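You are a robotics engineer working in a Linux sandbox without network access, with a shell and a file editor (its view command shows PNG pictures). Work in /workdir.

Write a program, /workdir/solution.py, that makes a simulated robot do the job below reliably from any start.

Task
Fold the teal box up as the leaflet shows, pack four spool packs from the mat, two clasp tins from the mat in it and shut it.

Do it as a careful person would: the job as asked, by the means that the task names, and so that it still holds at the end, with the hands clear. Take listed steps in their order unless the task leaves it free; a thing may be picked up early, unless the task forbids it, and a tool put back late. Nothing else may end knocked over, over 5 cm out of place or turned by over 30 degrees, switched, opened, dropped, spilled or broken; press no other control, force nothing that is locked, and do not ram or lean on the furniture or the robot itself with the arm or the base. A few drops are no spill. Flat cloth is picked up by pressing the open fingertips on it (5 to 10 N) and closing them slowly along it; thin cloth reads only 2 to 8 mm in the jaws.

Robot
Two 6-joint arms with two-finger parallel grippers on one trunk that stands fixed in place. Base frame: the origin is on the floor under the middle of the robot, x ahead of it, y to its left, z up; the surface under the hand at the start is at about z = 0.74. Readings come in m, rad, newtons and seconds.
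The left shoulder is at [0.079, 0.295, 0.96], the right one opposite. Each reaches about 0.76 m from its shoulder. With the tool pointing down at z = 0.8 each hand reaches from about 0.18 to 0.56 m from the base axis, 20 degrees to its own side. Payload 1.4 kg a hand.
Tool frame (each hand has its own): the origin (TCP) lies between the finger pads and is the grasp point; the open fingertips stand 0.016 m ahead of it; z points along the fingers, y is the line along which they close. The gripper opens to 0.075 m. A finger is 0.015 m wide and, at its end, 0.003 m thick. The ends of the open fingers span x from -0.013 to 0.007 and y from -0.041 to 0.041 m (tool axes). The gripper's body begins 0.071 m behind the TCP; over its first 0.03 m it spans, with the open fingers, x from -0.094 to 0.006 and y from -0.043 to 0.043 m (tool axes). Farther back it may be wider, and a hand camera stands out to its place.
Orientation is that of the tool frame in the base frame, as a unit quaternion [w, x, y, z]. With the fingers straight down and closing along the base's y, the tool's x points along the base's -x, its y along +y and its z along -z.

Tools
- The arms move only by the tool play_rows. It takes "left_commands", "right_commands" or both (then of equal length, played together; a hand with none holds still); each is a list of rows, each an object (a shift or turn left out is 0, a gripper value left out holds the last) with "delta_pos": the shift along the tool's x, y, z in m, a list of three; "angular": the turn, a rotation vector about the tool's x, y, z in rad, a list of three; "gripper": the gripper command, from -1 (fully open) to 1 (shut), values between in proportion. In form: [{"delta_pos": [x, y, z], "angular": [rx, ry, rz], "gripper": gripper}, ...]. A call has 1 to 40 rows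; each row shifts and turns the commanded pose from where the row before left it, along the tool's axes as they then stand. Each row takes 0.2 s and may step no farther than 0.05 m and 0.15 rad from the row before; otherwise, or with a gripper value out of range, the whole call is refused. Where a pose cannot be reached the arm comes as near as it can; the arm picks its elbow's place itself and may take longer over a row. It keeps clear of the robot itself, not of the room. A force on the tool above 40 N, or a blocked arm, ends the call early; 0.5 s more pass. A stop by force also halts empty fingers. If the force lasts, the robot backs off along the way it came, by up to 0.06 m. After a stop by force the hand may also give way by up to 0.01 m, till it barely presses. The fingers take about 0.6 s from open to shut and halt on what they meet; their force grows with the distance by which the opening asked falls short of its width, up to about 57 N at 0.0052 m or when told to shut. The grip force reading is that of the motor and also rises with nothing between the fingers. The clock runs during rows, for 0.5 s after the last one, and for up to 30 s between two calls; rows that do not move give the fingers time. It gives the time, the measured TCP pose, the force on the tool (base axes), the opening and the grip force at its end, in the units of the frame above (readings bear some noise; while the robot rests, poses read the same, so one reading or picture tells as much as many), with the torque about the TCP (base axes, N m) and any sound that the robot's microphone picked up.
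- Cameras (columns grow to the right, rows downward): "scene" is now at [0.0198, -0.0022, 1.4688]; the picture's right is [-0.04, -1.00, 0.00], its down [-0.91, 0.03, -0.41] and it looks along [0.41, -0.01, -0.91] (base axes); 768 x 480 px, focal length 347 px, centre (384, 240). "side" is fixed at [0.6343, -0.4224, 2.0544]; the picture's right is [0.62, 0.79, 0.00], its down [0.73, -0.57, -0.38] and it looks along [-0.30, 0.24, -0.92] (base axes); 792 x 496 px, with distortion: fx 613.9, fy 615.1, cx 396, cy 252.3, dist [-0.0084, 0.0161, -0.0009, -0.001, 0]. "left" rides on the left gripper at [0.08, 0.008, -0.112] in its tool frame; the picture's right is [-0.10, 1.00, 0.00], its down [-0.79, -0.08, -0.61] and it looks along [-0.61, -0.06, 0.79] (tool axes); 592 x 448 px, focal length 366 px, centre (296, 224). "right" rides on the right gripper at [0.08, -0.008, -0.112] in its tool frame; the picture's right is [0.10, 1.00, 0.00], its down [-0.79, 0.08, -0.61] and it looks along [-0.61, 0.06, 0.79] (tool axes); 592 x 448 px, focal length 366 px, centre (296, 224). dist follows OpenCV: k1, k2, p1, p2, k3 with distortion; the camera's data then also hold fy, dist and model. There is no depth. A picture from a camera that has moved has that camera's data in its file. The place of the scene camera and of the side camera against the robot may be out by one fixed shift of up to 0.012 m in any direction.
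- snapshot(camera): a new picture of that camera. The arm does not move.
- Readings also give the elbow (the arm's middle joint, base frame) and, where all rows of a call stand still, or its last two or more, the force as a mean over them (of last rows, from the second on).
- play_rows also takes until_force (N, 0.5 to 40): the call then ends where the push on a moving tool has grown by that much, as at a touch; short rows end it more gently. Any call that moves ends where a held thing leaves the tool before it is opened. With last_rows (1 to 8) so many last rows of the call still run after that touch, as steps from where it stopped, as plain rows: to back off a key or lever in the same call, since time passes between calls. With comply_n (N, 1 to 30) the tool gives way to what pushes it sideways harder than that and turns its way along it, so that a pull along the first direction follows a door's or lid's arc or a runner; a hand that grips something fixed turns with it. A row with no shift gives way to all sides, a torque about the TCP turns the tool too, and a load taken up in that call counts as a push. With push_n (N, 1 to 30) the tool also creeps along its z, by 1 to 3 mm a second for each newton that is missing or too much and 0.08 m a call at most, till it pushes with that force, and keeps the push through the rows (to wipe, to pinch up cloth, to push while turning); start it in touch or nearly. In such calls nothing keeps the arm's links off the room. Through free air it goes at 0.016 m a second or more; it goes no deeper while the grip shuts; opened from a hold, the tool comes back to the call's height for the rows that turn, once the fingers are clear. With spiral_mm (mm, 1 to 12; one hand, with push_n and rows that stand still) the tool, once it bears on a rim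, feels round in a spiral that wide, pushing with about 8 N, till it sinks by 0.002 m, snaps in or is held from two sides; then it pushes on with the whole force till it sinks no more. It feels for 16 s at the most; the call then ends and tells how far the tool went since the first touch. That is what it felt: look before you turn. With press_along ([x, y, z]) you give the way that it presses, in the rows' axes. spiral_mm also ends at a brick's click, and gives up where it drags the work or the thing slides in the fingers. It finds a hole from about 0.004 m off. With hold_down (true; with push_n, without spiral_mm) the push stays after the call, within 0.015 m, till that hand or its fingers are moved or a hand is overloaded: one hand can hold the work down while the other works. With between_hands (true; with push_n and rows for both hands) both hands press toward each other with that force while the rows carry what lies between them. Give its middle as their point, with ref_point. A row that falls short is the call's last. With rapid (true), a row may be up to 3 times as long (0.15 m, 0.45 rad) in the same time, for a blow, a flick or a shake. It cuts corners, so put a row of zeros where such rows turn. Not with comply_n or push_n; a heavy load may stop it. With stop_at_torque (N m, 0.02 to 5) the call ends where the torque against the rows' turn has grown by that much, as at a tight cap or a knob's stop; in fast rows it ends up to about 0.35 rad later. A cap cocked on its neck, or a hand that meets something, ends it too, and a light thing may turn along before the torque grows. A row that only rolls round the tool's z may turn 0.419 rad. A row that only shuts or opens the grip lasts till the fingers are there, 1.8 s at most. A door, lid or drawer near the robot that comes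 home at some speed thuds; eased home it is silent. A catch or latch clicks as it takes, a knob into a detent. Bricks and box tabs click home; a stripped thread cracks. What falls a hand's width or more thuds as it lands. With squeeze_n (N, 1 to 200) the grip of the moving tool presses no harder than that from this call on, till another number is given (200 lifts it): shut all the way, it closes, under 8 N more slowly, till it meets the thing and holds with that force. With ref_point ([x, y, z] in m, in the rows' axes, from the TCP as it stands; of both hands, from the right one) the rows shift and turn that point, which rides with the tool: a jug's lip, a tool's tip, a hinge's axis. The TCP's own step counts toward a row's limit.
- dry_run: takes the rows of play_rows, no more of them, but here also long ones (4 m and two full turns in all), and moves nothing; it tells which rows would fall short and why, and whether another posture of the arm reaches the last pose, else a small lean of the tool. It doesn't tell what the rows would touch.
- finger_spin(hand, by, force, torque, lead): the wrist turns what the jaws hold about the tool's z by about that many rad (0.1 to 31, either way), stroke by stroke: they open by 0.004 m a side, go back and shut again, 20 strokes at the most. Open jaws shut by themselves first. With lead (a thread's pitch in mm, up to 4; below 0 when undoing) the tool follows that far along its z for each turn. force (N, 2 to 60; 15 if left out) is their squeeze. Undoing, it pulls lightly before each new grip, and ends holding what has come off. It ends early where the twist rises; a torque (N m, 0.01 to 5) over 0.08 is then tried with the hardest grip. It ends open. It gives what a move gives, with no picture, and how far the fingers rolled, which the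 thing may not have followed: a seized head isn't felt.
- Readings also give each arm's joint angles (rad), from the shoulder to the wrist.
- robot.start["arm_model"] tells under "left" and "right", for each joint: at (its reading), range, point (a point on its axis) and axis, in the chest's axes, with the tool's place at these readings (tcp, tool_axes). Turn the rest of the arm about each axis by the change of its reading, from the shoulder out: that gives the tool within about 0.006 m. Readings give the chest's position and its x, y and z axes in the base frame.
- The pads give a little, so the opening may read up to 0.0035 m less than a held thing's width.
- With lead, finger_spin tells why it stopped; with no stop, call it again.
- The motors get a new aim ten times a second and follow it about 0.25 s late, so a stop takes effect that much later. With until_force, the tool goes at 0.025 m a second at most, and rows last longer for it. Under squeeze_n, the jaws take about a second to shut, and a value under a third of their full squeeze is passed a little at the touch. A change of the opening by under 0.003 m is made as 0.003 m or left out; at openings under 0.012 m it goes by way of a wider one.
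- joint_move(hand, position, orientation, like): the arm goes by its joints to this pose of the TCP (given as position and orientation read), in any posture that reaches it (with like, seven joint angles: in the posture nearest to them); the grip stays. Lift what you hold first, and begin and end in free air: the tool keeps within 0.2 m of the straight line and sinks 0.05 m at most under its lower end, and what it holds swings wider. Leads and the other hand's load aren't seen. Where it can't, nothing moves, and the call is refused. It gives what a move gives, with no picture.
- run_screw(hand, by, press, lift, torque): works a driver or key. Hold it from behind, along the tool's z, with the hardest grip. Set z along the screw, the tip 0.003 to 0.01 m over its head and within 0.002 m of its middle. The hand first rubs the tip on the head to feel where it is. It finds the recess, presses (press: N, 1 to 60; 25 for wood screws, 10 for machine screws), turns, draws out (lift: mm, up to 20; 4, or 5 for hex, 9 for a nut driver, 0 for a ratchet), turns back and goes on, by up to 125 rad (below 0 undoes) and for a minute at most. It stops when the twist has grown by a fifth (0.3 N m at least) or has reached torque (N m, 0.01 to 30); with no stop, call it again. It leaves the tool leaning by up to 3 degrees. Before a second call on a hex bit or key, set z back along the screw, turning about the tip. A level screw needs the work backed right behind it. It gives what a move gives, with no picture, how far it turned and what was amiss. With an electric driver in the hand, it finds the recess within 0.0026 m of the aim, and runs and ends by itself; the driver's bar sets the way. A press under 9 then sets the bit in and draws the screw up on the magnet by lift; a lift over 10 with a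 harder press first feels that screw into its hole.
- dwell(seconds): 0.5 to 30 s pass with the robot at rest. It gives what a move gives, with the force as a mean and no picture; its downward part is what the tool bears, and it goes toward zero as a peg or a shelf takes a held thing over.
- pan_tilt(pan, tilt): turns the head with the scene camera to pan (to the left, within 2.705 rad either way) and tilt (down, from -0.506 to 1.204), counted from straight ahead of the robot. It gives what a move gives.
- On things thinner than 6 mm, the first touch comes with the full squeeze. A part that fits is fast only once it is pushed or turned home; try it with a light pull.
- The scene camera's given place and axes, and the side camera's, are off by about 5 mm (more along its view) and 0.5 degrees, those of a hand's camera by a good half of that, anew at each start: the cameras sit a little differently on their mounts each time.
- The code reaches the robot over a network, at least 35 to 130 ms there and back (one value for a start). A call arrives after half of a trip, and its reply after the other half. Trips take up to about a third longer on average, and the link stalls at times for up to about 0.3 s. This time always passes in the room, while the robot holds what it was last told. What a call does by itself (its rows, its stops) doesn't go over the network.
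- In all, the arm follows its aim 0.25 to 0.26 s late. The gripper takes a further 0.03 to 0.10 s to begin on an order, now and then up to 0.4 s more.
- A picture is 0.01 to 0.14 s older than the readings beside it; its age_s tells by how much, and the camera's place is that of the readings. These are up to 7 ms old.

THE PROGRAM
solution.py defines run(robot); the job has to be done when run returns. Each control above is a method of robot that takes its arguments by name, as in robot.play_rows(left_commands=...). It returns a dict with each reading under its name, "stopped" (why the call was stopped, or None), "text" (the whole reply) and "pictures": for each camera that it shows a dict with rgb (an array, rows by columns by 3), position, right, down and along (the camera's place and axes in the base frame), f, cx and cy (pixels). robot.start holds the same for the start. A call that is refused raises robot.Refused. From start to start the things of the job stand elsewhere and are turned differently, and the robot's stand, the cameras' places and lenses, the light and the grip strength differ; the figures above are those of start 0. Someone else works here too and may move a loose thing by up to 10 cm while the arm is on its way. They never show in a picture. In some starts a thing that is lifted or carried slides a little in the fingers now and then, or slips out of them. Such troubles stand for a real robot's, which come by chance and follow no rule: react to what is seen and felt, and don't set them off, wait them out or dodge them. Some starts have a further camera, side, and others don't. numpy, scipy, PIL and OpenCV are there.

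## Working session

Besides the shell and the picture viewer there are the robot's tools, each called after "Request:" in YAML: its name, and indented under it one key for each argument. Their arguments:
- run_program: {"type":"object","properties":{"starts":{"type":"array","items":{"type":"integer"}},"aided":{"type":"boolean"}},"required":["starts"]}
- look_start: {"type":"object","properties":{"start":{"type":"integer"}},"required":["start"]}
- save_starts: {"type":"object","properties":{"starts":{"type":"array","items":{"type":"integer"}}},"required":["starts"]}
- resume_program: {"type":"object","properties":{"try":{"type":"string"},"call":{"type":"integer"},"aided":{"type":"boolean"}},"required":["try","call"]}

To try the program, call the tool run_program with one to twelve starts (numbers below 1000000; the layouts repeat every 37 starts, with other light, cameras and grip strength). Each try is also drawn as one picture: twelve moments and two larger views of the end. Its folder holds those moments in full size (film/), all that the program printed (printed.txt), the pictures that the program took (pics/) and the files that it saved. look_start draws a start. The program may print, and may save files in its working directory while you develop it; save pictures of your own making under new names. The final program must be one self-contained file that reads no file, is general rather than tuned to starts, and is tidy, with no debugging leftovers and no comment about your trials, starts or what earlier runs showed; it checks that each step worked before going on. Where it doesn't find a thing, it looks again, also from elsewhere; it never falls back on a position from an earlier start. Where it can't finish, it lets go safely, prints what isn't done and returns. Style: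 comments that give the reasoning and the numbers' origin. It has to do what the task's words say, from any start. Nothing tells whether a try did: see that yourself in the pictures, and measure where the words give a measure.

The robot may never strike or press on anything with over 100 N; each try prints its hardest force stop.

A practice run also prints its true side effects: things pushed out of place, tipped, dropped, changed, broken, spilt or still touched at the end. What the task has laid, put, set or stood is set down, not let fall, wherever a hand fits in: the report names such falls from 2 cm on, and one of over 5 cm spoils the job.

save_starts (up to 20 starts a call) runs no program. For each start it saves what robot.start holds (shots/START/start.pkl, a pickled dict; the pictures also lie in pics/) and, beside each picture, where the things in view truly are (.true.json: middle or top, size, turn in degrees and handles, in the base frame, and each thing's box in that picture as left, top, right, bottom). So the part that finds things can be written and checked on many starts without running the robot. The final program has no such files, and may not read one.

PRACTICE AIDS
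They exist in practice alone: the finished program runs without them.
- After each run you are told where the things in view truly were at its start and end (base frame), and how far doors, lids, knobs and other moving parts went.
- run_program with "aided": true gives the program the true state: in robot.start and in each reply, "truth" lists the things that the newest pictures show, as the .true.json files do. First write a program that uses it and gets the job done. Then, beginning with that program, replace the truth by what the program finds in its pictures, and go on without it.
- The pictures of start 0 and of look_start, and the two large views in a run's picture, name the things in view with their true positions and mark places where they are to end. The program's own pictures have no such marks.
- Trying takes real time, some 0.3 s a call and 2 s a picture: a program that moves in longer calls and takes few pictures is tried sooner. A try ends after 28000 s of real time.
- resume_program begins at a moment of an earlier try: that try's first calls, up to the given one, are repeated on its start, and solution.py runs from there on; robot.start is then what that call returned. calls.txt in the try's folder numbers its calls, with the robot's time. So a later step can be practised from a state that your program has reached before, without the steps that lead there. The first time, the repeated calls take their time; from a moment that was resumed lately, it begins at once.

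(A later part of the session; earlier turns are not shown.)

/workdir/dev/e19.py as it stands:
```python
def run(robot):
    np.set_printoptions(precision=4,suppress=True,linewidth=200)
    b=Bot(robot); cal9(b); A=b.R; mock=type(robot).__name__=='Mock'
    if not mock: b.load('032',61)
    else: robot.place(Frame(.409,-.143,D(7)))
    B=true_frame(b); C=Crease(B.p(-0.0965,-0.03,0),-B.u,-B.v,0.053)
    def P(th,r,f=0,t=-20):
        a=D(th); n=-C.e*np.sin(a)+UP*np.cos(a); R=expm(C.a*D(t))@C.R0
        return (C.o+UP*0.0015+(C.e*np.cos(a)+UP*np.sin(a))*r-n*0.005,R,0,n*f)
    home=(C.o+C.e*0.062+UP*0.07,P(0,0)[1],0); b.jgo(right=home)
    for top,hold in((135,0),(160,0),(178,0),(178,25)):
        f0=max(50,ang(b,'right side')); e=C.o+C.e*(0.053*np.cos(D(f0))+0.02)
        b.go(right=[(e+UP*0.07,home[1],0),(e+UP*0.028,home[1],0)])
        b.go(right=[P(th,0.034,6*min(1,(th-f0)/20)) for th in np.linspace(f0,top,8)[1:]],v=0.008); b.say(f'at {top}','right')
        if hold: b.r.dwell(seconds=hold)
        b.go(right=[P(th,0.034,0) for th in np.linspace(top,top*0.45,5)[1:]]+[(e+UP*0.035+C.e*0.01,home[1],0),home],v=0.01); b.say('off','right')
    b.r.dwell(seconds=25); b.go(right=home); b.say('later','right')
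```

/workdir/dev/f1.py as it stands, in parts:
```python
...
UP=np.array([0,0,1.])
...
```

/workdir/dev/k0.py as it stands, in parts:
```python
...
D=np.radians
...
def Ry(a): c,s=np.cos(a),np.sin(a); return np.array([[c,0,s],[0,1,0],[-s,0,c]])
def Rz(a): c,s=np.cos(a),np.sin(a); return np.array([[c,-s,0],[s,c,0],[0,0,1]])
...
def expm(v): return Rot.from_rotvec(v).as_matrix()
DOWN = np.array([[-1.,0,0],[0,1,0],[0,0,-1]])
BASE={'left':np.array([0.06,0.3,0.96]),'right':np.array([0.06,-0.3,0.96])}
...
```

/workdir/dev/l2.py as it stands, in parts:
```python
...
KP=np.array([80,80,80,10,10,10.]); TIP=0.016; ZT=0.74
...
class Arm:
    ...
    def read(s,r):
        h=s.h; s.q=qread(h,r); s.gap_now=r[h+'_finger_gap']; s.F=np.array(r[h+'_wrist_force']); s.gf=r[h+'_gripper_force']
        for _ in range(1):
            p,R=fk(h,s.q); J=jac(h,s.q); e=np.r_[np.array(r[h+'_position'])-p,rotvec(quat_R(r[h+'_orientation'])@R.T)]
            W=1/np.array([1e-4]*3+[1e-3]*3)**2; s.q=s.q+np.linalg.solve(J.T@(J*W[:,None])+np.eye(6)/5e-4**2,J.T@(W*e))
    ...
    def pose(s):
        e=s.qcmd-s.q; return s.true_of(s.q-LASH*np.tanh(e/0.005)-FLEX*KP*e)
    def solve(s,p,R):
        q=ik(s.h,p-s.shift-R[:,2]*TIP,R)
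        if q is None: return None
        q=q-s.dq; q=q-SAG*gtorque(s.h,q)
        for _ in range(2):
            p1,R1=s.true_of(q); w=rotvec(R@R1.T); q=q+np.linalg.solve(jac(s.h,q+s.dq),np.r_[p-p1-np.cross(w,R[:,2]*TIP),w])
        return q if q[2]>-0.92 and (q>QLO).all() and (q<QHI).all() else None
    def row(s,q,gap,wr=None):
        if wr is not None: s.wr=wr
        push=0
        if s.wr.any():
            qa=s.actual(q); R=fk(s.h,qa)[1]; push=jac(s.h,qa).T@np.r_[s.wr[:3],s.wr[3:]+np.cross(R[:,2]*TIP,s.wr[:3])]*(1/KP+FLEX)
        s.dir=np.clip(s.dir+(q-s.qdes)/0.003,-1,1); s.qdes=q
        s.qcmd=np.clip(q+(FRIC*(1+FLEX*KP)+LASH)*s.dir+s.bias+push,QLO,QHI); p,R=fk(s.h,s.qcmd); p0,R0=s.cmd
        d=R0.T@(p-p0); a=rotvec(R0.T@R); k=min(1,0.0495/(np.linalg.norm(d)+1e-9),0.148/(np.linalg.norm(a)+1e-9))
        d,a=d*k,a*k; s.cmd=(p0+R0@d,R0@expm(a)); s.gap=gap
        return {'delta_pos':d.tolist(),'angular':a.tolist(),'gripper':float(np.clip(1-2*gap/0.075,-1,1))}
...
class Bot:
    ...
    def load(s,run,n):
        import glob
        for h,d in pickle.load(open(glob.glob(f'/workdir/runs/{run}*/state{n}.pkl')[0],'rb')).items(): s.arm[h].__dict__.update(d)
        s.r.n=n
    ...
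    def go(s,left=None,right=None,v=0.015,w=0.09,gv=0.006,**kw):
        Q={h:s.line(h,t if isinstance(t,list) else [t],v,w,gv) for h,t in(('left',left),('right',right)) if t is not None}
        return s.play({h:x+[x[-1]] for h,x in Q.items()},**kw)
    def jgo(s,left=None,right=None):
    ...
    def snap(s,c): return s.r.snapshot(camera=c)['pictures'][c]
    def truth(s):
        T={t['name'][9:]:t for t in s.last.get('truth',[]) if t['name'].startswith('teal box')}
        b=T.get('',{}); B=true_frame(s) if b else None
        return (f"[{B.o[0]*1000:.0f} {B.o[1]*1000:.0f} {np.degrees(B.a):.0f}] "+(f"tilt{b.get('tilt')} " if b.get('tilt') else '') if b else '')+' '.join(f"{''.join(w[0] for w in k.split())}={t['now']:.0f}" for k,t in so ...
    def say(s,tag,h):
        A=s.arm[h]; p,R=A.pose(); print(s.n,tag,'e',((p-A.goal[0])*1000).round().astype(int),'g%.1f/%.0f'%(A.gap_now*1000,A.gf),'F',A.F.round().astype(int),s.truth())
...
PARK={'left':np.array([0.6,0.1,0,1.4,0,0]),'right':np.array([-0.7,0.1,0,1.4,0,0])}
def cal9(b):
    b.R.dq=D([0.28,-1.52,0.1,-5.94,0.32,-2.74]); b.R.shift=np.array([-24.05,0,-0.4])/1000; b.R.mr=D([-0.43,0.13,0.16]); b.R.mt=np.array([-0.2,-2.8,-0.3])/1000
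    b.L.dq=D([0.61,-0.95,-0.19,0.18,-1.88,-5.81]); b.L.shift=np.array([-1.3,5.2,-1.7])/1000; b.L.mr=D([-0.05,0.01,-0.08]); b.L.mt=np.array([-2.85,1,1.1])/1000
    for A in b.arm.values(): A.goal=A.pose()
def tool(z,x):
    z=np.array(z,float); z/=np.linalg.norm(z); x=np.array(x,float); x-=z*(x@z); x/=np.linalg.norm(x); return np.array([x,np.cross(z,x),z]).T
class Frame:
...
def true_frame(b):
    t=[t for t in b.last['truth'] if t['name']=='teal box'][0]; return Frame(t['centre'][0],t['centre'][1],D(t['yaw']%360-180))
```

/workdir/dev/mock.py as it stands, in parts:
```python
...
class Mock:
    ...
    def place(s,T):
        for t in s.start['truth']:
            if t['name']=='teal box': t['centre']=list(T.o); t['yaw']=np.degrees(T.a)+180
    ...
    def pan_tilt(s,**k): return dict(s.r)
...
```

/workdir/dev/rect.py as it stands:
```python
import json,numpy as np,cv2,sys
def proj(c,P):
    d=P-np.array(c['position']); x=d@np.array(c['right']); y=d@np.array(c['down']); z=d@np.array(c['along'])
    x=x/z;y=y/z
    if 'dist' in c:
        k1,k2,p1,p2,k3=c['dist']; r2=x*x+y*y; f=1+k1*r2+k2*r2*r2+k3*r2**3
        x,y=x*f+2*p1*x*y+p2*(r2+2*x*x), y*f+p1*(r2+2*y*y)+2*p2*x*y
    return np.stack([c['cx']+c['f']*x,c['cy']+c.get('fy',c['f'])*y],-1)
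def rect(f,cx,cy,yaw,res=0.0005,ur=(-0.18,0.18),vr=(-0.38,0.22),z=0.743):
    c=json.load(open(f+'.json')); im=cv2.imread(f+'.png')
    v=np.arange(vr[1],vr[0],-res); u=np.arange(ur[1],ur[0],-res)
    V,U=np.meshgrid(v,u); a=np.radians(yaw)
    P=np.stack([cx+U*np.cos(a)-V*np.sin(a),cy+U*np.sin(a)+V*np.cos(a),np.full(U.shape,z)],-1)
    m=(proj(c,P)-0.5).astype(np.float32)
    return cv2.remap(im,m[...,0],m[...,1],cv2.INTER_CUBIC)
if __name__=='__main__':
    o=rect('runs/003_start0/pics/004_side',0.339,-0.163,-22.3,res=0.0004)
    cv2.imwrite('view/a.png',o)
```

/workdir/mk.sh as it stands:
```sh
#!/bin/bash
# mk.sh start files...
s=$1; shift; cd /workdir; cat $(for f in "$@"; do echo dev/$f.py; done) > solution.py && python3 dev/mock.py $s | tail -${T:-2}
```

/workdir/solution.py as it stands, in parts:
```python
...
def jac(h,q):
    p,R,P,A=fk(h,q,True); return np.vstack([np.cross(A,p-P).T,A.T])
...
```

Request:
resume_program:
  try: "032_start9"
  call: 61
  aided: true

```text
start 9: the program ran to its end; ended at 259 s after 16 calls; force stops 0; side effects: order box is still touched; picture: runs/034_start9/film.png
truly, at the start (base frame, m): teal box middle [0.397, -0.143, 0.741], turned -173.0 degrees; spool pack middle [0.456, 0.171, 0.759], turned -85.0 degrees; teal box inside top [0.397, -0.145, 0.743], turned -173.0 degrees; spool pack middle [0.368, 0.173, 0.759], turned -96.0 degrees; spool pack middle [0.371, 0.267, 0.759], turned -87.0 degrees; spool pack middle [0.459, 0.265, 0.759], turned -93.0 degrees; clasp tin middle [0.544, 0.169, 0.756], turned -91.0 degrees; clasp tin middle [0.547, 0.263, 0.756], turned -91.0 degrees; teal box right front ear middle [0.262, -0.046, 0.741], turned to -0.0 degrees (shut 90.0, open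 0.0); teal box wall top middle [0.38, -0.001, 0.741], turned to -0.0 degrees (shut 90.0, open 0.0); teal box front wall middle [0.384, -0.03, 0.741], turned to -0.0 degrees (shut 90.0, open 0.0); teal box inner wall middle [0.377, 0.028, 0.741], turned to -0.0 degrees (shut 90.0, open 0.0); teal box right side middle [0.275, -0.157, 0.741], turned to 0.0 degrees (shut 90.0, open 0.0); mat middle [0.457, 0.218, 0.742], turned -91.0 degrees; teal box right back ear middle [0.288, -0.269, 0.741], turned to 0.0 degrees (shut 90.0, open 0.0); teal box left front ear middle [0.506, -0.017, 0.741], turned to -0.0 degrees (shut 90.0, open 0.0)
truly, at the end (base frame, m): teal box middle [0.411, -0.144, 0.741], turned -173.0 degrees; spool pack middle [0.456, 0.171, 0.759], turned -85.0 degrees; teal box inside top [0.411, -0.146, 0.743], turned -173.0 degrees; spool pack middle [0.368, 0.173, 0.759], turned -96.0 degrees; spool pack middle [0.371, 0.267, 0.759], turned -87.0 degrees; spool pack middle [0.459, 0.265, 0.759], turned -93.0 degrees; clasp tin middle [0.544, 0.169, 0.756], turned -91.0 degrees; clasp tin middle [0.547, 0.263, 0.756], turned -91.0 degrees; teal box front wall middle [0.396, -0.032, 0.742], turned to 0.1 degrees (shut 90.0, open 0.0); teal box left side middle [0.533, -0.128, 0.742], turned to 0.1 degrees (shut 90.0, open 0.0); teal box left front ear middle [0.519, -0.017, 0.742], turned to 0.2 degrees (shut 90.0, open 0.0); teal box right side middle [0.318, -0.156, 0.768], turned to 96.2 degrees (shut 90.0, open 0.0); teal box wall top middle [0.393, -0.002, 0.742], turned to -0.0 degrees (shut 90.0, open 0.0); teal box right back ear middle [0.311, -0.262, 0.77], turned to -44.5 degrees (shut 90.0, open 0.0); teal box inner wall middle [0.389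, 0.027, 0.742], turned to -0.0 degrees (shut 90.0, open 0.0); teal box right front ear middle [0.284, -0.055, 0.77], turned to -44.5 degrees (shut 90.0, open 0.0)
truly, parts that move: teal box right front ear turns from 90 (shut) to 0 (open) degrees: -0 at the start, -77.9 to -0 on the way, -44.5 at the end; teal box wall top turns from 90 (shut) to 0 (open) degrees: -0 at the start, -0 to -0 on the way, -0 at the end; teal box front wall turns from 90 (shut) to 0 (open) degrees: -0 at the start, -0 to 0.2 on the way, 0.1 at the end; teal box inner wall turns from 90 (shut) to 0 (open) degrees: -0 at the start, -0 to -0 on the way, -0 at the end; teal box right side turns from 90 (shut) to 0 (open) degrees: 0 at the start, 0 to 160.8 on the way, 96.2 at the end; teal box right back ear turns from 90 (shut) to 0 (open) degrees: 0 at the start, -77.9 to 0.1 on the way, -44.5 at the end; teal box left front ear turns from 90 (shut) to 0 (open) degrees: -0 at the start, -0 to 0.2 on the way, 0.2 at the end; teal box left side turns from 90 (shut) to 0 (open) degrees: 0.1 at the start, 0.1 to 0.1 on the way, 0.1 at the end
64 at 135 e [10  4  4] g0.0/41 F [-8 -3  6] [410 -144 7] rs=135
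65 off e [2 0 2] g0.0/41 F [ 2  0 -5] [410 -144 7] rs=69
67 at 160 e [10  6 12] g0.0/41 F [-10  -1  15] [410 -144 7] rbe=-23 rs=146
68 off e [2 1 4] g0.0/40 F [ 1 -2 -4] [410 -144 7] rbe=-10 rfe=-10 rs=76
70 at 178 e [10  4 14] g0.0/41 F [-7  0 16] [410 -144 7] rbe=-59 rfe=-59 rs=156
71 off e [-1 -2  0] g0.0/41 F [ 1 -2 -5] [410 -144 7] rbe=-33 rfe=-33 rs=84
73 at 178 e [ 9  5 10] g0.0/41 F [-6  0 16] [410 -144 7] rbe=-75 rfe=-75 rs=160
75 off e [-1 -3  1] g0.0/41 F [ 3  2 -3] [411 -144 7] rbe=-44 rfe=-45 rs=96
77 later e [-3 -4  1] g0.0/41 F [ 4  1 -2] [411 -144 7] rbe=-44 rfe=-44 rs=96
```

```bash
cd /workdir
sed -i 's/for top,hold in((135,0),(160,0),(178,0),(178,25)):/for top,hold in((130,0),(130,5),(130,10),(130,30),(130,60),(130,120)):/; s/if hold: b.r.dwell(seconds=hold)/t0=time.time()\n        for _ in range(-(-hold\/\/30)): b.r.dwell(seconds=min(30,hold))\n        b.go(right=P(top,0.034,6)); b.say(f"held {hold} real {time.time()-t0:.1f}","right")/; s/b.r.dwell(seconds=25); b.go(right=home); b.say(.later.,.right.)//' dev/e19.py && T=3 ./mk.sh 9 k0 l2 f2 e19
```

```text
33 held 120 real 0.0 e [31 17  7] g0.0/0 F [0 0 0] [409 -143 7] 
34 off e [ 7  0 10] g0.0/0 F [0 0 0] [409 -143 7] 
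calls 25
```

Request:
resume_program:
  try: "032_start9"
  call: 61
  aided: true

```text
start 9: the program ran to its end; ended at 457 s after 34 calls; force stops 0; side effects: order box is still touched; picture: runs/035_start9/film.png
truly, at the start (base frame, m): teal box middle [0.397, -0.143, 0.741], turned -173.0 degrees; spool pack middle [0.456, 0.171, 0.759], turned -85.0 degrees; teal box inside top [0.397, -0.145, 0.743], turned -173.0 degrees; spool pack middle [0.368, 0.173, 0.759], turned -96.0 degrees; spool pack middle [0.371, 0.267, 0.759], turned -87.0 degrees; spool pack middle [0.459, 0.265, 0.759], turned -93.0 degrees; clasp tin middle [0.544, 0.169, 0.756], turned -91.0 degrees; clasp tin middle [0.547, 0.263, 0.756], turned -91.0 degrees; teal box right front ear middle [0.262, -0.046, 0.741], turned to -0.0 degrees (shut 90.0, open 0.0); teal box wall top middle [0.38, -0.001, 0.741], turned to -0.0 degrees (shut 90.0, open 0.0); teal box front wall middle [0.384, -0.03, 0.741], turned to -0.0 degrees (shut 90.0, open 0.0); teal box inner wall middle [0.377, 0.028, 0.741], turned to -0.0 degrees (shut 90.0, open 0.0); teal box right side middle [0.275, -0.157, 0.741], turned to 0.0 degrees (shut 90.0, open 0.0); mat middle [0.457, 0.218, 0.742], turned -91.0 degrees; teal box right back ear middle [0.288, -0.269, 0.741], turned to 0.0 degrees (shut 90.0, open 0.0); teal box left front ear middle [0.506, -0.017, 0.741], turned to -0.0 degrees (shut 90.0, open 0.0)
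truly, at the end (base frame, m): teal box middle [0.414, -0.144, 0.741], turned -172.0 degrees; spool pack middle [0.456, 0.171, 0.759], turned -85.0 degrees; teal box inside top [0.414, -0.146, 0.743], turned -172.0 degrees; spool pack middle [0.368, 0.173, 0.759], turned -96.0 degrees; spool pack middle [0.371, 0.267, 0.759], turned -87.0 degrees; spool pack middle [0.459, 0.265, 0.759], turned -93.0 degrees; clasp tin middle [0.544, 0.169, 0.756], turned -91.0 degrees; clasp tin middle [0.547, 0.263, 0.756], turned -91.0 degrees; teal box front wall middle [0.399, -0.032, 0.742], turned to 0.1 degrees (shut 90.0, open 0.0); teal box left side middle [0.536, -0.128, 0.742], turned to 0.1 degrees (shut 90.0, open 0.0); teal box left front ear middle [0.521, -0.016, 0.742], turned to 0.1 degrees (shut 90.0, open 0.0); teal box right side middle [0.314, -0.157, 0.768], turned to 80.5 degrees (shut 90.0, open 0.0); teal box wall top middle [0.395, -0.002, 0.742], turned to -0.1 degrees (shut 90.0, open 0.0); teal box right back ear middle [0.328, -0.269, 0.768], turned to -1.3 degrees (shut 90.0, open 0.0); teal box inner wall middle [0.391, 0.027, 0.742], turned to -0.0 degrees (shut 90.0, open 0.0); teal box right front ear middle [0.299, -0.046, 0.768], turned to -1.3 degrees (shut 90.0, open 0.0)
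truly, parts that move: teal box right front ear turns from 90 (shut) to 0 (open) degrees: -0 at the start, -1.3 to -0 on the way, -1.3 at the end; teal box wall top turns from 90 (shut) to 0 (open) degrees: -0 at the start, -0.1 to -0 on the way, -0.1 at the end; teal box front wall turns from 90 (shut) to 0 (open) degrees: -0 at the start, -0 to 0.2 on the way, 0.1 at the end; teal box inner wall turns from 90 (shut) to 0 (open) degrees: -0 at the start, -0 to -0 on the way, -0 at the end; teal box right side turns from 90 (shut) to 0 (open) degrees: 0 at the start, 0 to 135.4 on the way, 80.5 at the end; teal box right back ear turns from 90 (shut) to 0 (open) degrees: 0 at the start, -2 to 0.1 on the way, -1.3 at the end; teal box left front ear turns from 90 (shut) to 0 (open) degrees: -0 at the start, -0 to 0.2 on the way, 0.1 at the end; teal box left side turns from 90 (shut) to 0 (open) degrees: 0.1 at the start, 0.1 to 0.1 on the way, 0.1 at the end
64 at 130 e [12  4  4] g0.0/41 F [-8 -3  4] [410 -144 7] rs=134
65 held 0 real 1.8 e [12  4  4] g0.0/41 F [-8 -3  4] [410 -144 7] rs=134
66 off e [2 0 4] g0.0/41 F [ 0 -2 -5] [410 -144 7] rs=71
68 at 130 e [12  6  5] g0.0/41 F [-7 -2  4] [410 -144 7] rs=133
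70 held 5 real 9.6 e [13  6  4] g0.0/40 F [-7 -2  3] [410 -144 7] rs=134
71 off e [2 0 4] g0.0/41 F [ 1 -1 -4] [410 -144 7] rs=79
73 at 130 e [12  6  3] g0.0/41 F [-7 -2  3] [410 -144 7] rs=134
75 held 10 real 18.1 e [12  6  3] g0.0/40 F [-8 -2  4] [410 -144 7] rs=134
76 off e [-2 -3  0] g0.0/40 F [ 2  0 -2] [410 -144 7] rs=80
78 at 130 e [12  7  3] g0.0/41 F [-8 -2  4] [410 -144 7] rs=134
80 held 30 real 43.6 e [14  6  2] g0.0/41 F [-5 -1  3] [411 -144 7] rbe=-2 rs=135
81 off e [-2 -3  0] g0.0/40 F [ 5  0 -4] [411 -144 7] rs=80
83 at 130 e [14  5  5] g0.0/41 F [-7 -2  4] [411 -144 7] rs=134
86 held 60 real 79.4 e [17  5  4] g0.0/41 F [-4 -1  3] [412 -144 7] rbe=-2 rs=135
87 off e [-2 -2  1] g0.0/41 F [ 4  1 -2] [412 -144 7] rs=80
89 at 130 e [13  6  3] g0.0/40 F [-9 -2  5] [412 -144 7] rs=133
94 held 120 real 147.1 e [18  6  3] g0.0/41 F [-4 -1  2] [414 -144 8] rbe=-2 rs=135
95 off e [-2 -4 -1] g0.0/41 F [ 3  1 -2] [414 -144 8] rs=80
```

```bash
cd /workdir
cat dev/t8.py | head -40; python3 - <<'E'
import json,glob,numpy as np
for n in range(37):
    th={}
    for f in glob.glob(f'/workdir/shots/{n}/pics/*.true.json'):
        for t in json.load(open(f))['things']: th[t['name'],tuple(t.get('centre',t.get('top',[])))]=t
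    b=[t for t in th.values() if t['name']=='teal box'][0]; m=[t for t in th.values() if t['name']=='mat']
    it=np.array([t['centre'][:2] for t in th.values() if t['name'] in('spool pack','clasp tin')])
    oth=set(t['name'] for t in th.values() if not t['name'].startswith('teal') and t['name'] not in('mat','spool pack','clasp tin'))
    print(n,'box %.0f %.0f %.0f'%(b['centre'][0]*1e3,b['centre'][1]*1e3,b['yaw']%360-180),'mat',[(round(x['centre'][0]*1e3),round(x['centre'][1]*1e3),x['yaw']) for x in m],'rL %.2f'%np.hypot(it[:,0]-.06,it[:,1]-.3).max(),len(it),oth or '')
E
```

```text
import sys; sys.path.insert(0,'dev')
from rect import *
import os
ims=[]
for n in [int(a) for a in sys.argv[1:]]:
    f=f'shots/{n}/pics/000_scene'
    o=rect(f,0,0,0,res=0.003,ur=(0.05,0.95),vr=(-0.9,0.6),z=0.74)
    for x in (0.2,0.3,0.4,0.5,0.6,0.7): cv2.line(o,(0,int((0.95-x)/0.003)),(500,int((0.95-x)/0.003)),(0,0,255) if x==0.4 else (255,160,0),1)
    for y in (0.3,0,-0.3,-0.6): cv2.line(o,(int((0.6-y)/0.003),0),(int((0.6-y)/0.003),300),(255,160,0),1)
    cv2.putText(o,str(n),(5,25),0,0.8,(0,0,255),2); ims.append(o)
cv2.imwrite('view/a.png',np.vstack([np.hstack(ims[i:i+3]) for i in range(0,len(ims),3)]))
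0 box 339 -163 -22 mat [(352, 160, -99.0)] rL 0.42 6 
1 box 434 -230 1 mat [] rL 0.53 6 
2 box 476 -126 10 mat [(507, 207, -100.0)] rL 0.55 6 
3 box 349 -203 14 mat [] rL 0.52 6 
4 box 399 -215 10 mat [(413, 157, -94.0)] rL 0.48 6 
5 box 398 -197 24 mat [(385, 142, -103.0)] rL 0.46 6 
6 box 430 -85 -23 mat [(413, 268, -82.0)] rL 0.45 6 
7 box 479 -304 -6 mat [] rL 0.58 6 
8 box 472 -91 -12 mat [] rL 0.56 6 
9 box 397 -143 7 mat [(457, 218, -91.0)] rL 0.50 6 
10 box 405 -212 7 mat [] rL 0.47 6 
11 box 385 -275 -2 mat [(356, 29, -85.0)] rL 0.50 6 
12 box 422 -184 -21 mat [(467, 138, 100.0)] rL 0.54 6 
13 box 489 -252 -21 mat [(530, 118, 78.0)] rL 0.60 6 
14 box 458 -199 -6 mat [(490, 147, -92.0)] rL 0.55 6 
15 box 406 -151 1 mat [] rL 0.50 6 
16 box 532 -230 -25 mat [(512, 138, -92.0)] rL 0.58 6 
17 box 483 -115 -13 mat [(526, 206, -90.0)] rL 0.57 6 
18 box 496 -102 -17 mat [] rL 0.56 6 
19 box 486 -226 -3 mat [] rL 0.60 6 
20 box 482 -147 17 mat [(518, 211, 100.0)] rL 0.57 6 
21 box 433 -264 -9 mat [] rL 0.49 6 
22 box 485 -140 3 mat [] rL 0.58 6 
23 box 429 -212 -30 mat [(456, 107, -109.0)] rL 0.53 6 
24 box 329 -153 15 mat [(373, 153, 88.0)] rL 0.44 6 
25 box 427 -149 -23 mat [(399, 228, -84.0)] rL 0.44 6 
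26 box 488 -292 13 mat [(568, 59, -82.0)] rL 0.66 6 
27 box 532 -216 -25 mat [] rL 0.58 6 
28 box 410 -137 -11 mat [] rL 0.48 6 
29 box 528 -120 -12 mat [] rL 0.60 6 
30 box 466 -220 10 mat [] rL 0.56 6 
31 box 335 -193 -26 mat [(361, 152, -97.0)] rL 0.43 6 
32 box 362 -269 -1 mat [(400, 115, -90.0)] rL 0.49 6 
33 box 388 -264 7 mat [] rL 0.54 6 
34 box 506 -214 -20 mat [] rL 0.59 6 
35 box 442 -265 -25 mat [] rL 0.54 6 
36 box 367 -198 5 mat [(369, 181, -92.0)] rL 0.43 6 
```

```bash
cd /workdir && cat > dev/f3.py <<'E'
def ang(b,name): return ([t['now'] for t in b.last['truth'] if t['name']=='teal box '+name]+[0])[0]
def lean(h,p,tilt,roll=0):
    az=np.arctan2(p[1]-BASE[h][1],p[0]-BASE[h][0]); return Rz(az)@Ry(-D(tilt))@DOWN@Rz(D(roll))
OPEN=0.078
class Crease:
    def __init__(s,o,e,x,L,lean=0):
        s.o,s.e,s.L=np.array(o),np.array(e),L; s.a=np.cross(e,UP); s.R0=tool(-UP,x); s.sy=np.sign(s.R0[:,1]@e); s.R0=s.R0@Ry(D(lean))
    def at(s,d,t,g,N=0,dz=0,cmd=None,k=1):
        """inner tip d inside the hinge, tilt t (deg), true gap g"""
        R=expm(s.a*D(t))@s.R0; half=R[:,1]*s.sy*g/2; F=-UP*N
        return (s.o-s.e*d+UP*(0.003+dz+0.002*max(0,np.sin(D(t))))+half,R,max(0,(g if cmd is None else cmd)-0.003),np.r_[F,np.cross(-half*k,F)])
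    def tip(s,A):
        p,R=A.pose(); g=A.gap_now+0.003; q=p-R[:,1]*s.sy*g/2-s.o
        return -q@s.e,q[2],np.degrees(np.arctan2(R[:,1]@UP*s.sy,R[:,1]@s.e*s.sy)),g
    def roll(s,d,th0,tmax):
        """(angle, tilt, gap) along which the outer pad carries the panel without sliding"""
        def rel(r,th): a=D(th); return r*np.cos(a)+0.0015*np.sin(a)+d,r*np.sin(a)-0.0015*np.cos(a)-0.0015
        x,z=rel(s.L,th0); over=max(0,z+0.044*x); out=[]; r=None
        for th in np.arange(th0,186,1.):
            x,z=rel(s.L if r is None else r,th); t=np.degrees(np.arctan2(z,x)); g=np.hypot(x,z)
            if r is None:
                t-=np.degrees(np.arcsin(min(1,over/g)))
                if t>tmax:
                    if th-tmax<62: break
                    t=tmax; over=z*np.cos(D(t))-x*np.sin(D(t))
                g=np.sqrt(max(0,g*g-over**2))
                if th-t>=90: r=s.L-over
            out.append((th,t,g))
        return np.array(out)
def tell(b,C,tag,h):
    A=b.arm[h]; d,z,t,g=C.tip(A); print(b.n,tag,'d%.0f z%.0f t%.1f g%.1f/%.0f Fz%.0f'%(d*1000,z*1000,t,g*1000,A.gf,A.F[2]),b.truth())
def most(A,C,t1):
    while t1>0 and any(A.solve(*C.at(d,t1+2,g)[:2]) is None for d in(0.005,0.035) for g in(0.02,0.06)): t1-=2
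    return t1
def stroke(b,h,C,th0,goal,tmax,d=None,S=20,N=15,hold=2.5,z=-0.005,first=False):
    A=b.arm[h]; go=lambda x,**k: b.go(**{h:x},**k); t0=-2.5
    if d is None: d=OPEN-0.005-C.L*np.cos(D(th0))-0.0015*np.sin(D(th0))
    P=C.roll(d,th0,tmax); P=P[P[:,0]<=goal]
    if first: b.jgo(**{h:C.at(d,t0,OPEN,0,0.025+C.L*np.sin(D(th0)))})
    go([C.at(d,t0,OPEN,0,0.006),C.at(d,t0,OPEN,0,z),C.at(d,t0,OPEN,N,z,k=0.6)],v=0.008)
    g=P[0,2]; go([C.at(d,t0,g,N,z,k=0.8),C.at(d,t0,g,N,z,cmd=g-0.012)],gv=0.004,squeeze_n=S); tell(b,C,'shut(%.0f,%.0f)'%(d*1000,g*1000),h)
    n=int(max(abs(P[-1,1]-t0)/5,(P[-1,0]-th0)/10))+1; W=P[np.linspace(0,len(P)-1,n+1).astype(int)[1:]]
    slack=0.001 if P[-1,0]>=goal-1 and goal>100 else 0.012
    W=[C.at(d,t,g,N,z,cmd=max(g-0.012,P[-1,2]-slack)) for th,t,g in W]
    go(W+[W[-1]]*int(hold/0.2),gv=1,w=0.1); tell(b,C,'top(%.0f,%.0f,%.0f)'%(P[-1,0],P[-1,1],P[-1,2]*1000),h)
    A.gap=A.gap_now; th,t,g=P[-1]
    go([C.at(d,t*0.8,min(OPEN,g+0.025),N/2,z),C.at(d,0,OPEN,3,z/2),C.at(d,0,OPEN,0,0.007)],gv=0.012,w=0.14,squeeze_n=200); tell(b,C,'off',h)
    return th
def fold(b,h,C,goal,tcap=42,th0=0,truth=None):
    A=b.arm[h]; tmax=most(A,C,tcap); print('tmax',tmax); first=True
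    for k in range(5):
        if th0<4: top=stroke(b,h,C,0,min(goal,28),tmax,d=0.007,S=15,hold=1,first=first)
        else: top=stroke(b,h,C,th0,goal,tmax,first=first)
        first=False; th0=truth() if truth else 0.5*top
        if top>=goal-1: break
    p,R=A.goal; b.go(**{h:(p+UP*0.07,R)},v=0.025)
def start(robot):
    np.set_printoptions(precision=4,suppress=True,linewidth=200)
    b=Bot(robot); cal9(b); b.jgo(left=PARK['left'],right=PARK['right']); b.r.pan_tilt(pan=-0.2,tilt=1.152); b.snap('scene'); b.jgo(right=PARK['right']); return b
E
cat > dev/e20.py <<'E'
def run(robot):
    b=start(robot); mock=type(robot).__name__=='Mock'
    B=true_frame(b); fold(b,'right',Crease(B.p(-0.0965,0.0,0),-B.u,-B.v,0.053),135,truth=None if mock else lambda:ang(b,'right side'))
    B=true_frame(b); fold(b,'right',Crease(B.p(0.0965,-0.05,0),B.u,B.v,0.053),135,truth=None if mock else lambda:ang(b,'left side'))
E
T=32 ./mk.sh 9 k0 l2 f3 e20
```

```text
tmax 32
7 shut(7,60) d-30 z-26 t5.5 g48.1/0 Fz0 [397 -143 7] 
8 top(28,22,59) d10 z-30 t21.2 g46.8/0 Fz0 [397 -143 7] 
9 off d14 z21 t-1.7 g78.0/0 Fz0 [397 -143 7] 
11 shut(21,72) d-18 z-28 t5.9 g60.5/0 Fz0 [397 -143 7] 
12 top(62,32,64) d38 z-40 t27.2 g51.8/0 Fz0 [397 -143 7] 
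13 off d28 z22 t-1.7 g78.0/0 Fz0 [397 -143 7] 
15 shut(27,72) d-15 z-29 t6.3 g59.8/0 Fz0 [397 -143 7] 
16 top(88,32,53) d45 z-42 t26.9 g40.8/0 Fz0 [397 -143 7] 
17 off d34 z22 t-1.7 g78.0/0 Fz0 [397 -143 7] 
19 shut(34,71) d-9 z-29 t6.5 g59.4/0 Fz0 [397 -143 7] 
20 top(135,24,26) d56 z-33 t17.7 g25.1/0 Fz0 [397 -143 7] 
21 off d41 z22 t-1.7 g78.0/0 Fz0 [397 -143 7] 
tmax 42Traceback (most recent call last):
  File "/workdir/dev/mock.py", line 29, in <module>
    m=Mock(int(sys.argv[1])); runpy.run_path('/workdir/solution.py')['run'](m); print('calls',m.n)
                              ~~~~~~~~~~~~~~~~~~~~~~~~~~~~~~~~~~~~~~~~~~~~~^^^
  File "/workdir/solution.py", line 230, in run
    B=true_frame(b); fold(b,'right',Crease(B.p(0.0965,-0.05,0),B.u,B.v,0.053),135,truth=None if mock else lambda:ang(b,'left side'))
                     ~~~~^^^^^^^^^^^^^^^^^^^^^^^^^^^^^^^^^^^^^^^^^^^^^^^^^^^^^^^^^^^^^^^^^^^^^^^^^^^^^^^^^^^^^^^^^^^^^^^^^^^^^^^^^^^
  File "/workdir/solution.py", line 219, in fold
    if th0<4: top=stroke(b,h,C,0,min(goal,28),tmax,d=0.007,S=15,hold=1,first=first)
                  ~~~~~~^^^^^^^^^^^^^^^^^^^^^^^^^^^^^^^^^^^^^^^^^^^^^^^^^^^^^^^^^^^
  File "/workdir/solution.py", line 206, in stroke
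    if first: b.jgo(**{h:C.at(d,t0,OPEN,0,0.025+C.L*np.sin(D(th0)))})
              ~~~~~^^^^^^^^^^^^^^^^^^^^^^^^^^^^^^^^^^^^^^^^^^^^^^^^^^
  File "/workdir/solution.py", line 136, in jgo
    if q is None or (q<QLO).any() or (q>QHI).any(): raise RuntimeError(f'unreachable {h} {t} {q}')
                                                    ^^^^^^^^^^^^^^^^^^^^^^^^^^^^^^^^^^^^^^^^^^^^^^
RuntimeError: unreachable right (array([ 0.5306, -0.177 ,  0.7663]), array([[-0.1219,  0.9916, -0.0433],
       [ 0.9925,  0.1218, -0.0053],
       [ 0.    , -0.0436, -0.999 ]]), 0.075, array([-0., -0., -0.,  0., -0.,  0.])) None
```

```bash
cd /workdir && cat >> dev/f3.py <<'E'
def carry(b,h,B,T,side=-1,v=0.0,wall=81,xs=-1):
    A=b.arm[h]
    def at(F,z,g):
        e=F.u*side; w=e*np.cos(D(wall))+UP*np.sin(D(wall)); return (F.p(0.0965*side,v,0.0015)+w*z,tool(-w,F.v*xs),g)
    b.jgo(**{h:at(B,0.075,0.05)}); b.go(**{h:[at(B,0.022,0.05),at(B,0.022,0)]},gv=0.012,squeeze_n=25)
    b.go(**{h:at(T,0.022,0)},v=0.012,w=0.05); b.go(**{h:[at(T,0.022,0.04),at(T,0.075,0.04)]},gv=0.012,squeeze_n=200); b.say('carried',h)
    if type(b.r.r).__name__=='Mock': b.r.r.place(T)
E
cat > dev/e20.py <<'E'
def run(robot):
    b=start(robot); mock=type(robot).__name__=='Mock'
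    B=true_frame(b); fold(b,'right',Crease(B.p(-0.0965,0.0,0),-B.u,-B.v,0.053),135,truth=None if mock else lambda:ang(b,'right side'))
    B=true_frame(b); carry(b,'right',B,Frame(0.35,-0.15,0))
    B=true_frame(b); fold(b,'right',Crease(B.p(0.0965,-0.05,0),B.u,B.v,0.053),135,truth=None if mock else lambda:ang(b,'left side'))
E
T=14 ./mk.sh 9 k0 l2 f3 e20
```

```text
20 top(135,24,26) d56 z-33 t17.7 g25.1/0 Fz0 [397 -143 7] 
21 off d41 z22 t-1.7 g78.0/0 Fz0 [397 -143 7] 
26 carried e [ 4  4 11] g40.0/0 F [0 0 0] [397 -143 7] 
tmax 42
29 shut(7,60) d11 z-36 t-3.3 g48.1/0 Fz0 [350 -150 0] 
30 top(28,22,59) d65 z-38 t10.7 g46.8/0 Fz0 [350 -150 0] 
31 off d1 z25 t1.0 g78.0/0 Fz0 [350 -150 0] 
33 shut(21,72) d23 z-34 t-2.5 g60.5/0 Fz0 [350 -150 0] 
34 top(75,41,60) d121 z-66 t20.1 g47.9/0 Fz0 [350 -150 0] 
35 off d15 z24 t1.0 g78.0/0 Fz0 [350 -150 0] 
37 shut(30,72) d31 z-33 t-2.5 g59.6/0 Fz0 [350 -150 0] 
38 top(134,40,22) d134 z-68 t18.1 g21.0/0 Fz0 [350 -150 0] 
39 off d23 z24 t1.0 g78.0/0 Fz0 [350 -150 0] 
calls 38
```

Request:
run_program:
  starts: [9]
  aided: true

```text
start 9: the program crashed; ended at 104 s after 38 calls; force stops 0; side effects: none; picture: runs/036_start9/film.png
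truly, at the start (base frame, m): teal box middle [0.397, -0.143, 0.741], turned -173.0 degrees; spool pack middle [0.456, 0.171, 0.759], turned -85.0 degrees; teal box inside top [0.397, -0.145, 0.743], turned -173.0 degrees; spool pack middle [0.368, 0.173, 0.759], turned -96.0 degrees; spool pack middle [0.371, 0.267, 0.759], turned -87.0 degrees; spool pack middle [0.459, 0.265, 0.759], turned -93.0 degrees; clasp tin middle [0.544, 0.169, 0.756], turned -91.0 degrees; clasp tin middle [0.547, 0.263, 0.756], turned -91.0 degrees; teal box right front ear middle [0.262, -0.046, 0.741], turned to -0.0 degrees (shut 90.0, open 0.0); teal box wall top middle [0.38, -0.001, 0.741], turned to -0.0 degrees (shut 90.0, open 0.0); teal box front wall middle [0.384, -0.03, 0.741], turned to -0.0 degrees (shut 90.0, open 0.0); teal box inner wall middle [0.377, 0.028, 0.741], turned to -0.0 degrees (shut 90.0, open 0.0); teal box right side middle [0.275, -0.157, 0.741], turned to 0.0 degrees (shut 90.0, open 0.0); mat middle [0.457, 0.218, 0.742], turned -91.0 degrees; teal box right back ear middle [0.288, -0.269, 0.741], turned to 0.0 degrees (shut 90.0, open 0.0); teal box left front ear middle [0.506, -0.017, 0.741], turned to -0.0 degrees (shut 90.0, open 0.0)
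truly, at the end (base frame, m): teal box middle [0.373, -0.143, 0.741], turned -174.0 degrees; spool pack middle [0.456, 0.171, 0.759], turned -85.0 degrees; teal box inside top [0.373, -0.145, 0.743], turned -174.0 degrees; spool pack middle [0.368, 0.173, 0.759], turned -96.0 degrees; spool pack middle [0.371, 0.267, 0.759], turned -87.0 degrees; spool pack middle [0.459, 0.265, 0.759], turned -93.0 degrees; clasp tin middle [0.544, 0.169, 0.756], turned -91.0 degrees; clasp tin middle [0.547, 0.263, 0.756], turned -91.0 degrees; teal box left side middle [0.494, -0.131, 0.751], turned to 20.2 degrees (shut 90.0, open 0.0); teal box left back ear middle [0.505, -0.243, 0.751], turned to 0.1 degrees (shut 90.0, open 0.0); teal box back wall middle [0.385, -0.256, 0.741], turned to 0.0 degrees (shut 90.0, open 0.0); teal box left front ear middle [0.482, -0.019, 0.751], turned to 0.2 degrees (shut 90.0, open 0.0); teal box left lid wing middle [0.508, -0.355, 0.742], turned to 0.0 degrees (shut 90.0, open 0.0); teal box lid middle [0.396, -0.363, 0.741], turned to -0.0 degrees (shut 90.0, open 0.0); teal box front wall middle [0.361, -0.031, 0.742], turned to 0.1 degrees (shut 90.0, open 0.0); teal box wall top middle [0.358, -0.001, 0.742], turned to -0.0 degrees (shut 90.0, open 0.0)
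truly, parts that move: teal box right front ear turns from 90 (shut) to 0 (open) degrees: -0 at the start, -0 to -0 on the way, 0 at the end; teal box wall top turns from 90 (shut) to 0 (open) degrees: -0 at the start, -0 to -0 on the way, -0 at the end; teal box front wall turns from 90 (shut) to 0 (open) degrees: -0 at the start, -0 to 0.5 on the way, 0.1 at the end; teal box inner wall turns from 90 (shut) to 0 (open) degrees: -0 at the start, -0 to -0 on the way, -0 at the end; teal box right side turns from 90 (shut) to 0 (open) degrees: 0 at the start, 0 to 0.4 on the way, 0.4 at the end; teal box right back ear turns from 90 (shut) to 0 (open) degrees: 0 at the start, 0 to 0.1 on the way, 0.1 at the end; teal box left front ear turns from 90 (shut) to 0 (open) degrees: -0 at the start, -0 to 0.2 on the way, 0.2 at the end; teal box right lid wing turns from 90 (shut) to 0 (open) degrees: 0 at the start, 0 to 0 on the way, 0 at the end
tmax 32
7 shut(7,60) d1 z4 t-1.4 g54.3/11 Fz22 [396 -143 7] 
8 top(28,22,59) d-2 z4 t23.2 g47.9/0 Fz17 [396 -143 7] 
9 off d5 z11 t0.4 g78.0/0 Fz-4 [395 -143 7] 
11 shut(7,60) d-1 z4 t-1.4 g53.6/10 Fz22 [395 -143 7] 
12 top(28,22,59) d-3 z4 t23.5 g47.4/0 Fz18 [395 -143 7] 
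13 off d3 z11 t0.7 g78.0/0 Fz-5 [396 -143 7] 
15 shut(7,60) d-3 z4 t-1.1 g51.8/11 Fz22 [394 -143 7] 
16 top(28,22,59) d-5 z4 t23.6 g45.7/0 Fz16 [394 -142 7] 
17 off d3 z11 t0.8 g78.0/0 Fz-4 [394 -142 7] 
19 shut(7,60) d0 z4 t-1.5 g56.0/15 Fz23 [394 -142 7] 
20 top(28,22,59) d-2 z4 t23.2 g47.4/0 Fz16 [393 -142 7] 
21 off d3 z12 t0.2 g78.0/0 Fz-5 [393 -142 7] 
23 shut(7,60) d-1 z4 t-1.3 g55.4/9 Fz20 [392 -142 7] 
24 top(28,22,59) d-4 z4 t23.6 g47.9/0 Fz18 [392 -142 7] 
25 off d4 z10 t0.8 g78.0/0 Fz-4 [392 -142 7] 
30 carried e [ 0 -1  2] g40.3/0 F [ 1 -2 -5] [392 -142 7] 
tmax 42
33 shut(7,60) d1 z2 t-1.3 g54.3/15 Fz14 [392 -142 7] ls=2
34 top(28,22,59) d-1 z4 t24.0 g52.7/14 Fz13 [392 -142 7] ls=27
35 off d-3 z16 t1.7 g78.0/0 Fz-2 [398 -141 8] ls=8
37 shut(20,73) d13 z3 t-1.4 g65.0/8 Fz13 [390 -142 8] ls=9
   ! 38 stopped in row 22 (right hand): the arm was blocked (hand on something outside); the comma
Traceback (most recent call last):
  File "solution.py", line 238, in run
    B=true_frame(b); fold(b,'right',Crease(B.p(0.0965,-0.05,0),B.u,B.v,0.053),135,truth=None if mock else lambda:ang(b,'left side'))
                     ~~~~^^^^^^^^^^^^^^^^^^^^^^^^^^^^^^^^^^^^^^^^^^^^^^^^^^^^^^^^^^^^^^^^^^^^^^^^^^^^^^^^^^^^^^^^^^^^^^^^^^^^^^^^^^^
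  File "solution.py", line 220, in fold
    else: top=stroke(b,h,C,th0,goal,tmax,first=first)
              ~~~~~~^^^^^^^^^^^^^^^^^^^^^^^^^^^^^^^^^
  File "solution.py", line 212, in stroke
    go(W+[W[-1]]*int(hold/0.2),gv=1,w=0.1); tell(b,C,'top(%.0f,%.0f,%.0f)'%(P[-1,0],P[-1,1],P[-1,2]*1000),h)
    ~~^^^^^^^^^^^^^^^^^^^^^^^^^^^^^^^^^^^^
  File "solution.py", line 203, in <lambda>
    A=b.arm[h]; go=lambda x,**k: b.go(**{h:x},**k); t0=-2.5
                                 ~~~~^^^^^^^^^^^^^
  File "solution.py", line 130, in go
    return s.play({h:x+[x[-1]] for h,x in Q.items()},**kw)
           ~~~~~~^^^^^^^^^^^^^^^^^^^^^^^^^^^^^^^^^^^^^^^^^
  File "solution.py", line 114, in play
    raise RuntimeError('stopped')
RuntimeError: stopped
```

```bash
cd /workdir && python3 - <<'E'
s=open('dev/l2.py').read()
s=s.replace("*(1/KP+FLEX)\n        s.dir=","*(1/KP+FLEX)\n            tw=jac(s.h,q)@push; push=push*min(1,0.07/np.linalg.norm(tw[:3]),0.24/np.linalg.norm(tw[3:]))\n        s.dir=")
open('dev/l2.py','w').write(s)
s=open('dev/f3.py').read()
a=s.index('def stroke'); e=s.index('def start')
s=s[:a]+'''def stroke(b,h,C,th0,goal,tmax,d=None,S=20,N=15,hold=2.5,z=-0.005,first=False):
    A=b.arm[h]; go=lambda x,**k: b.go(**{h:x},**k); t0=-2.5; out=C.L*np.cos(D(th0))+0.0015*np.sin(D(th0))
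    if d is None: d=OPEN-0.005-out
    g0=min(OPEN,d+out+0.006)
    if first: b.jgo(**{h:C.at(d,t0,g0,0,0.025+C.L*np.sin(D(th0)))})
    go([C.at(d,t0,g0,0,0.006),C.at(d,t0,g0,0,z),C.at(d,t0,g0,N,z,k=0.6)],v=0.008); tell(b,C,'down',h)
    g=d+out; go([C.at(d,t0,g,N,z,k=0.8),C.at(d,t0,g,N,z,cmd=g-0.012)],gv=0.004,squeeze_n=S); tell(b,C,'shut(%.0f,%.0f)'%(d*1000,g*1000),h)
    pivot,_,_,g=C.tip(A); P=C.roll(g-out,th0,tmax); P=P[P[:,0]<=goal]; d=pivot
    n=int(max(abs(P[-1,1]-t0)/5,(P[-1,0]-th0)/10))+1; W=P[np.linspace(0,len(P)-1,n+1).astype(int)[1:]]
    slack=0.001 if P[-1,0]>=goal-1 and goal>100 else 0.012
    W=[C.at(d,t,g,N,z,cmd=max(g-0.012,P[-1,2]-slack)) for th,t,g in W]
    go(W+[W[-1]]*int(hold/0.2),gv=1,w=0.1); tell(b,C,'top(%.0f,%.0f,%.0f)'%(P[-1,0],P[-1,1],P[-1,2]*1000),h)
    A.gap=A.gap_now; th,t,g=P[-1]
    go([C.at(d,t*0.8,min(OPEN,g+0.025),N/2,z),C.at(d,0,OPEN,3,z/2),C.at(d,0,OPEN,0,0.004)],gv=0.012,w=0.14,squeeze_n=200); tell(b,C,'off',h)
    return th
def fold(b,h,mk,goal,tcap=40,th0=0,truth=None):
    A=b.arm[h]; tmax=most(A,mk(),tcap); print('tmax',tmax); first=True
    for k in range(5):
        C=mk()
        if th0<4: top=stroke(b,h,C,0,min(goal,36),tmax,d=0.013,S=15,hold=1,first=first)
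        else: top=stroke(b,h,C,th0,goal,tmax,first=first)
        first=False; th0=truth() if truth else 0.5*top
        if top>=goal-1 and (goal<40 or th0>0.45*goal): break
    p,R=A.goal; b.go(**{h:(p+UP*0.07,R)},v=0.025)
'''+s[e:]
open('dev/f3.py','w').write(s)
E
cat > dev/e20.py <<'E'
def run(robot):
    b=start(robot); mock=type(robot).__name__=='Mock'
    def near(): B=true_frame(b); return Crease(B.p(-0.0965,0.0,0),-B.u,-B.v,0.053)
    def far(): B=true_frame(b); return Crease(B.p(0.0965,-0.05,0),B.u,B.v,0.053)
    fold(b,'right',near,135,truth=None if mock else lambda:ang(b,'right side'))
    B=true_frame(b); carry(b,'right',B,Frame(0.35,-0.15,0))
    fold(b,'right',far,135,truth=None if mock else lambda:ang(b,'left side'))
E
python3 - <<'E'
# mock: ignore the feed-forward so that it reads the planned poses
s=open('/workdir/dev/mock.py').read()
s=s.replace("m=Mock(int(sys.argv[1])); runpy.run_path('/workdir/solution.py')['run'](m)","m=Mock(int(sys.argv[1])); G={}; exec(compile(open('/workdir/solution.py').read().replace('+s.bias+push','+s.bias').replace('FRIC=np.array(','FRIC=0*np.array('),'solution.py','exec'),G); G['run'](m)")
open('/workdir/dev/mock.py','w').write(s)
E
T=14 ./mk.sh 9 k0 l2 f3 e20
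```

```text
35 off d6 z7 t-0.0 g78.0/0 Fz0 [350 -150 0] 
36 down d22 z-2 t-2.5 g78.0/0 Fz0 [350 -150 0] 
37 shut(22,73) d16 z-2 t-2.4 g61.0/0 Fz0 [350 -150 0] 
38 top(68,40,54) d11 z3 t39.8 g42.2/0 Fz0 [350 -150 0] 
39 off d16 z7 t-0.0 g78.0/0 Fz0 [350 -150 0] 
40 down d28 z-2 t-2.5 g78.0/0 Fz0 [350 -150 0] 
41 shut(28,73) d22 z-2 t-2.4 g61.0/0 Fz0 [350 -150 0] 
42 top(92,40,45) d17 z3 t39.6 g33.1/0 Fz0 [350 -150 0] 
43 off d22 z7 t-0.0 g78.0/0 Fz0 [350 -150 0] 
44 down d35 z-2 t-2.5 g78.0/0 Fz0 [350 -150 0] 
45 shut(35,73) d29 z-2 t-2.4 g61.0/0 Fz0 [350 -150 0] 
46 top(135,36,17) d28 z-1 t36.0 g16.0/0 Fz0 [350 -150 0] 
47 off d29 z7 t-0.0 g78.0/0 Fz0 [350 -150 0] 
calls 46
```

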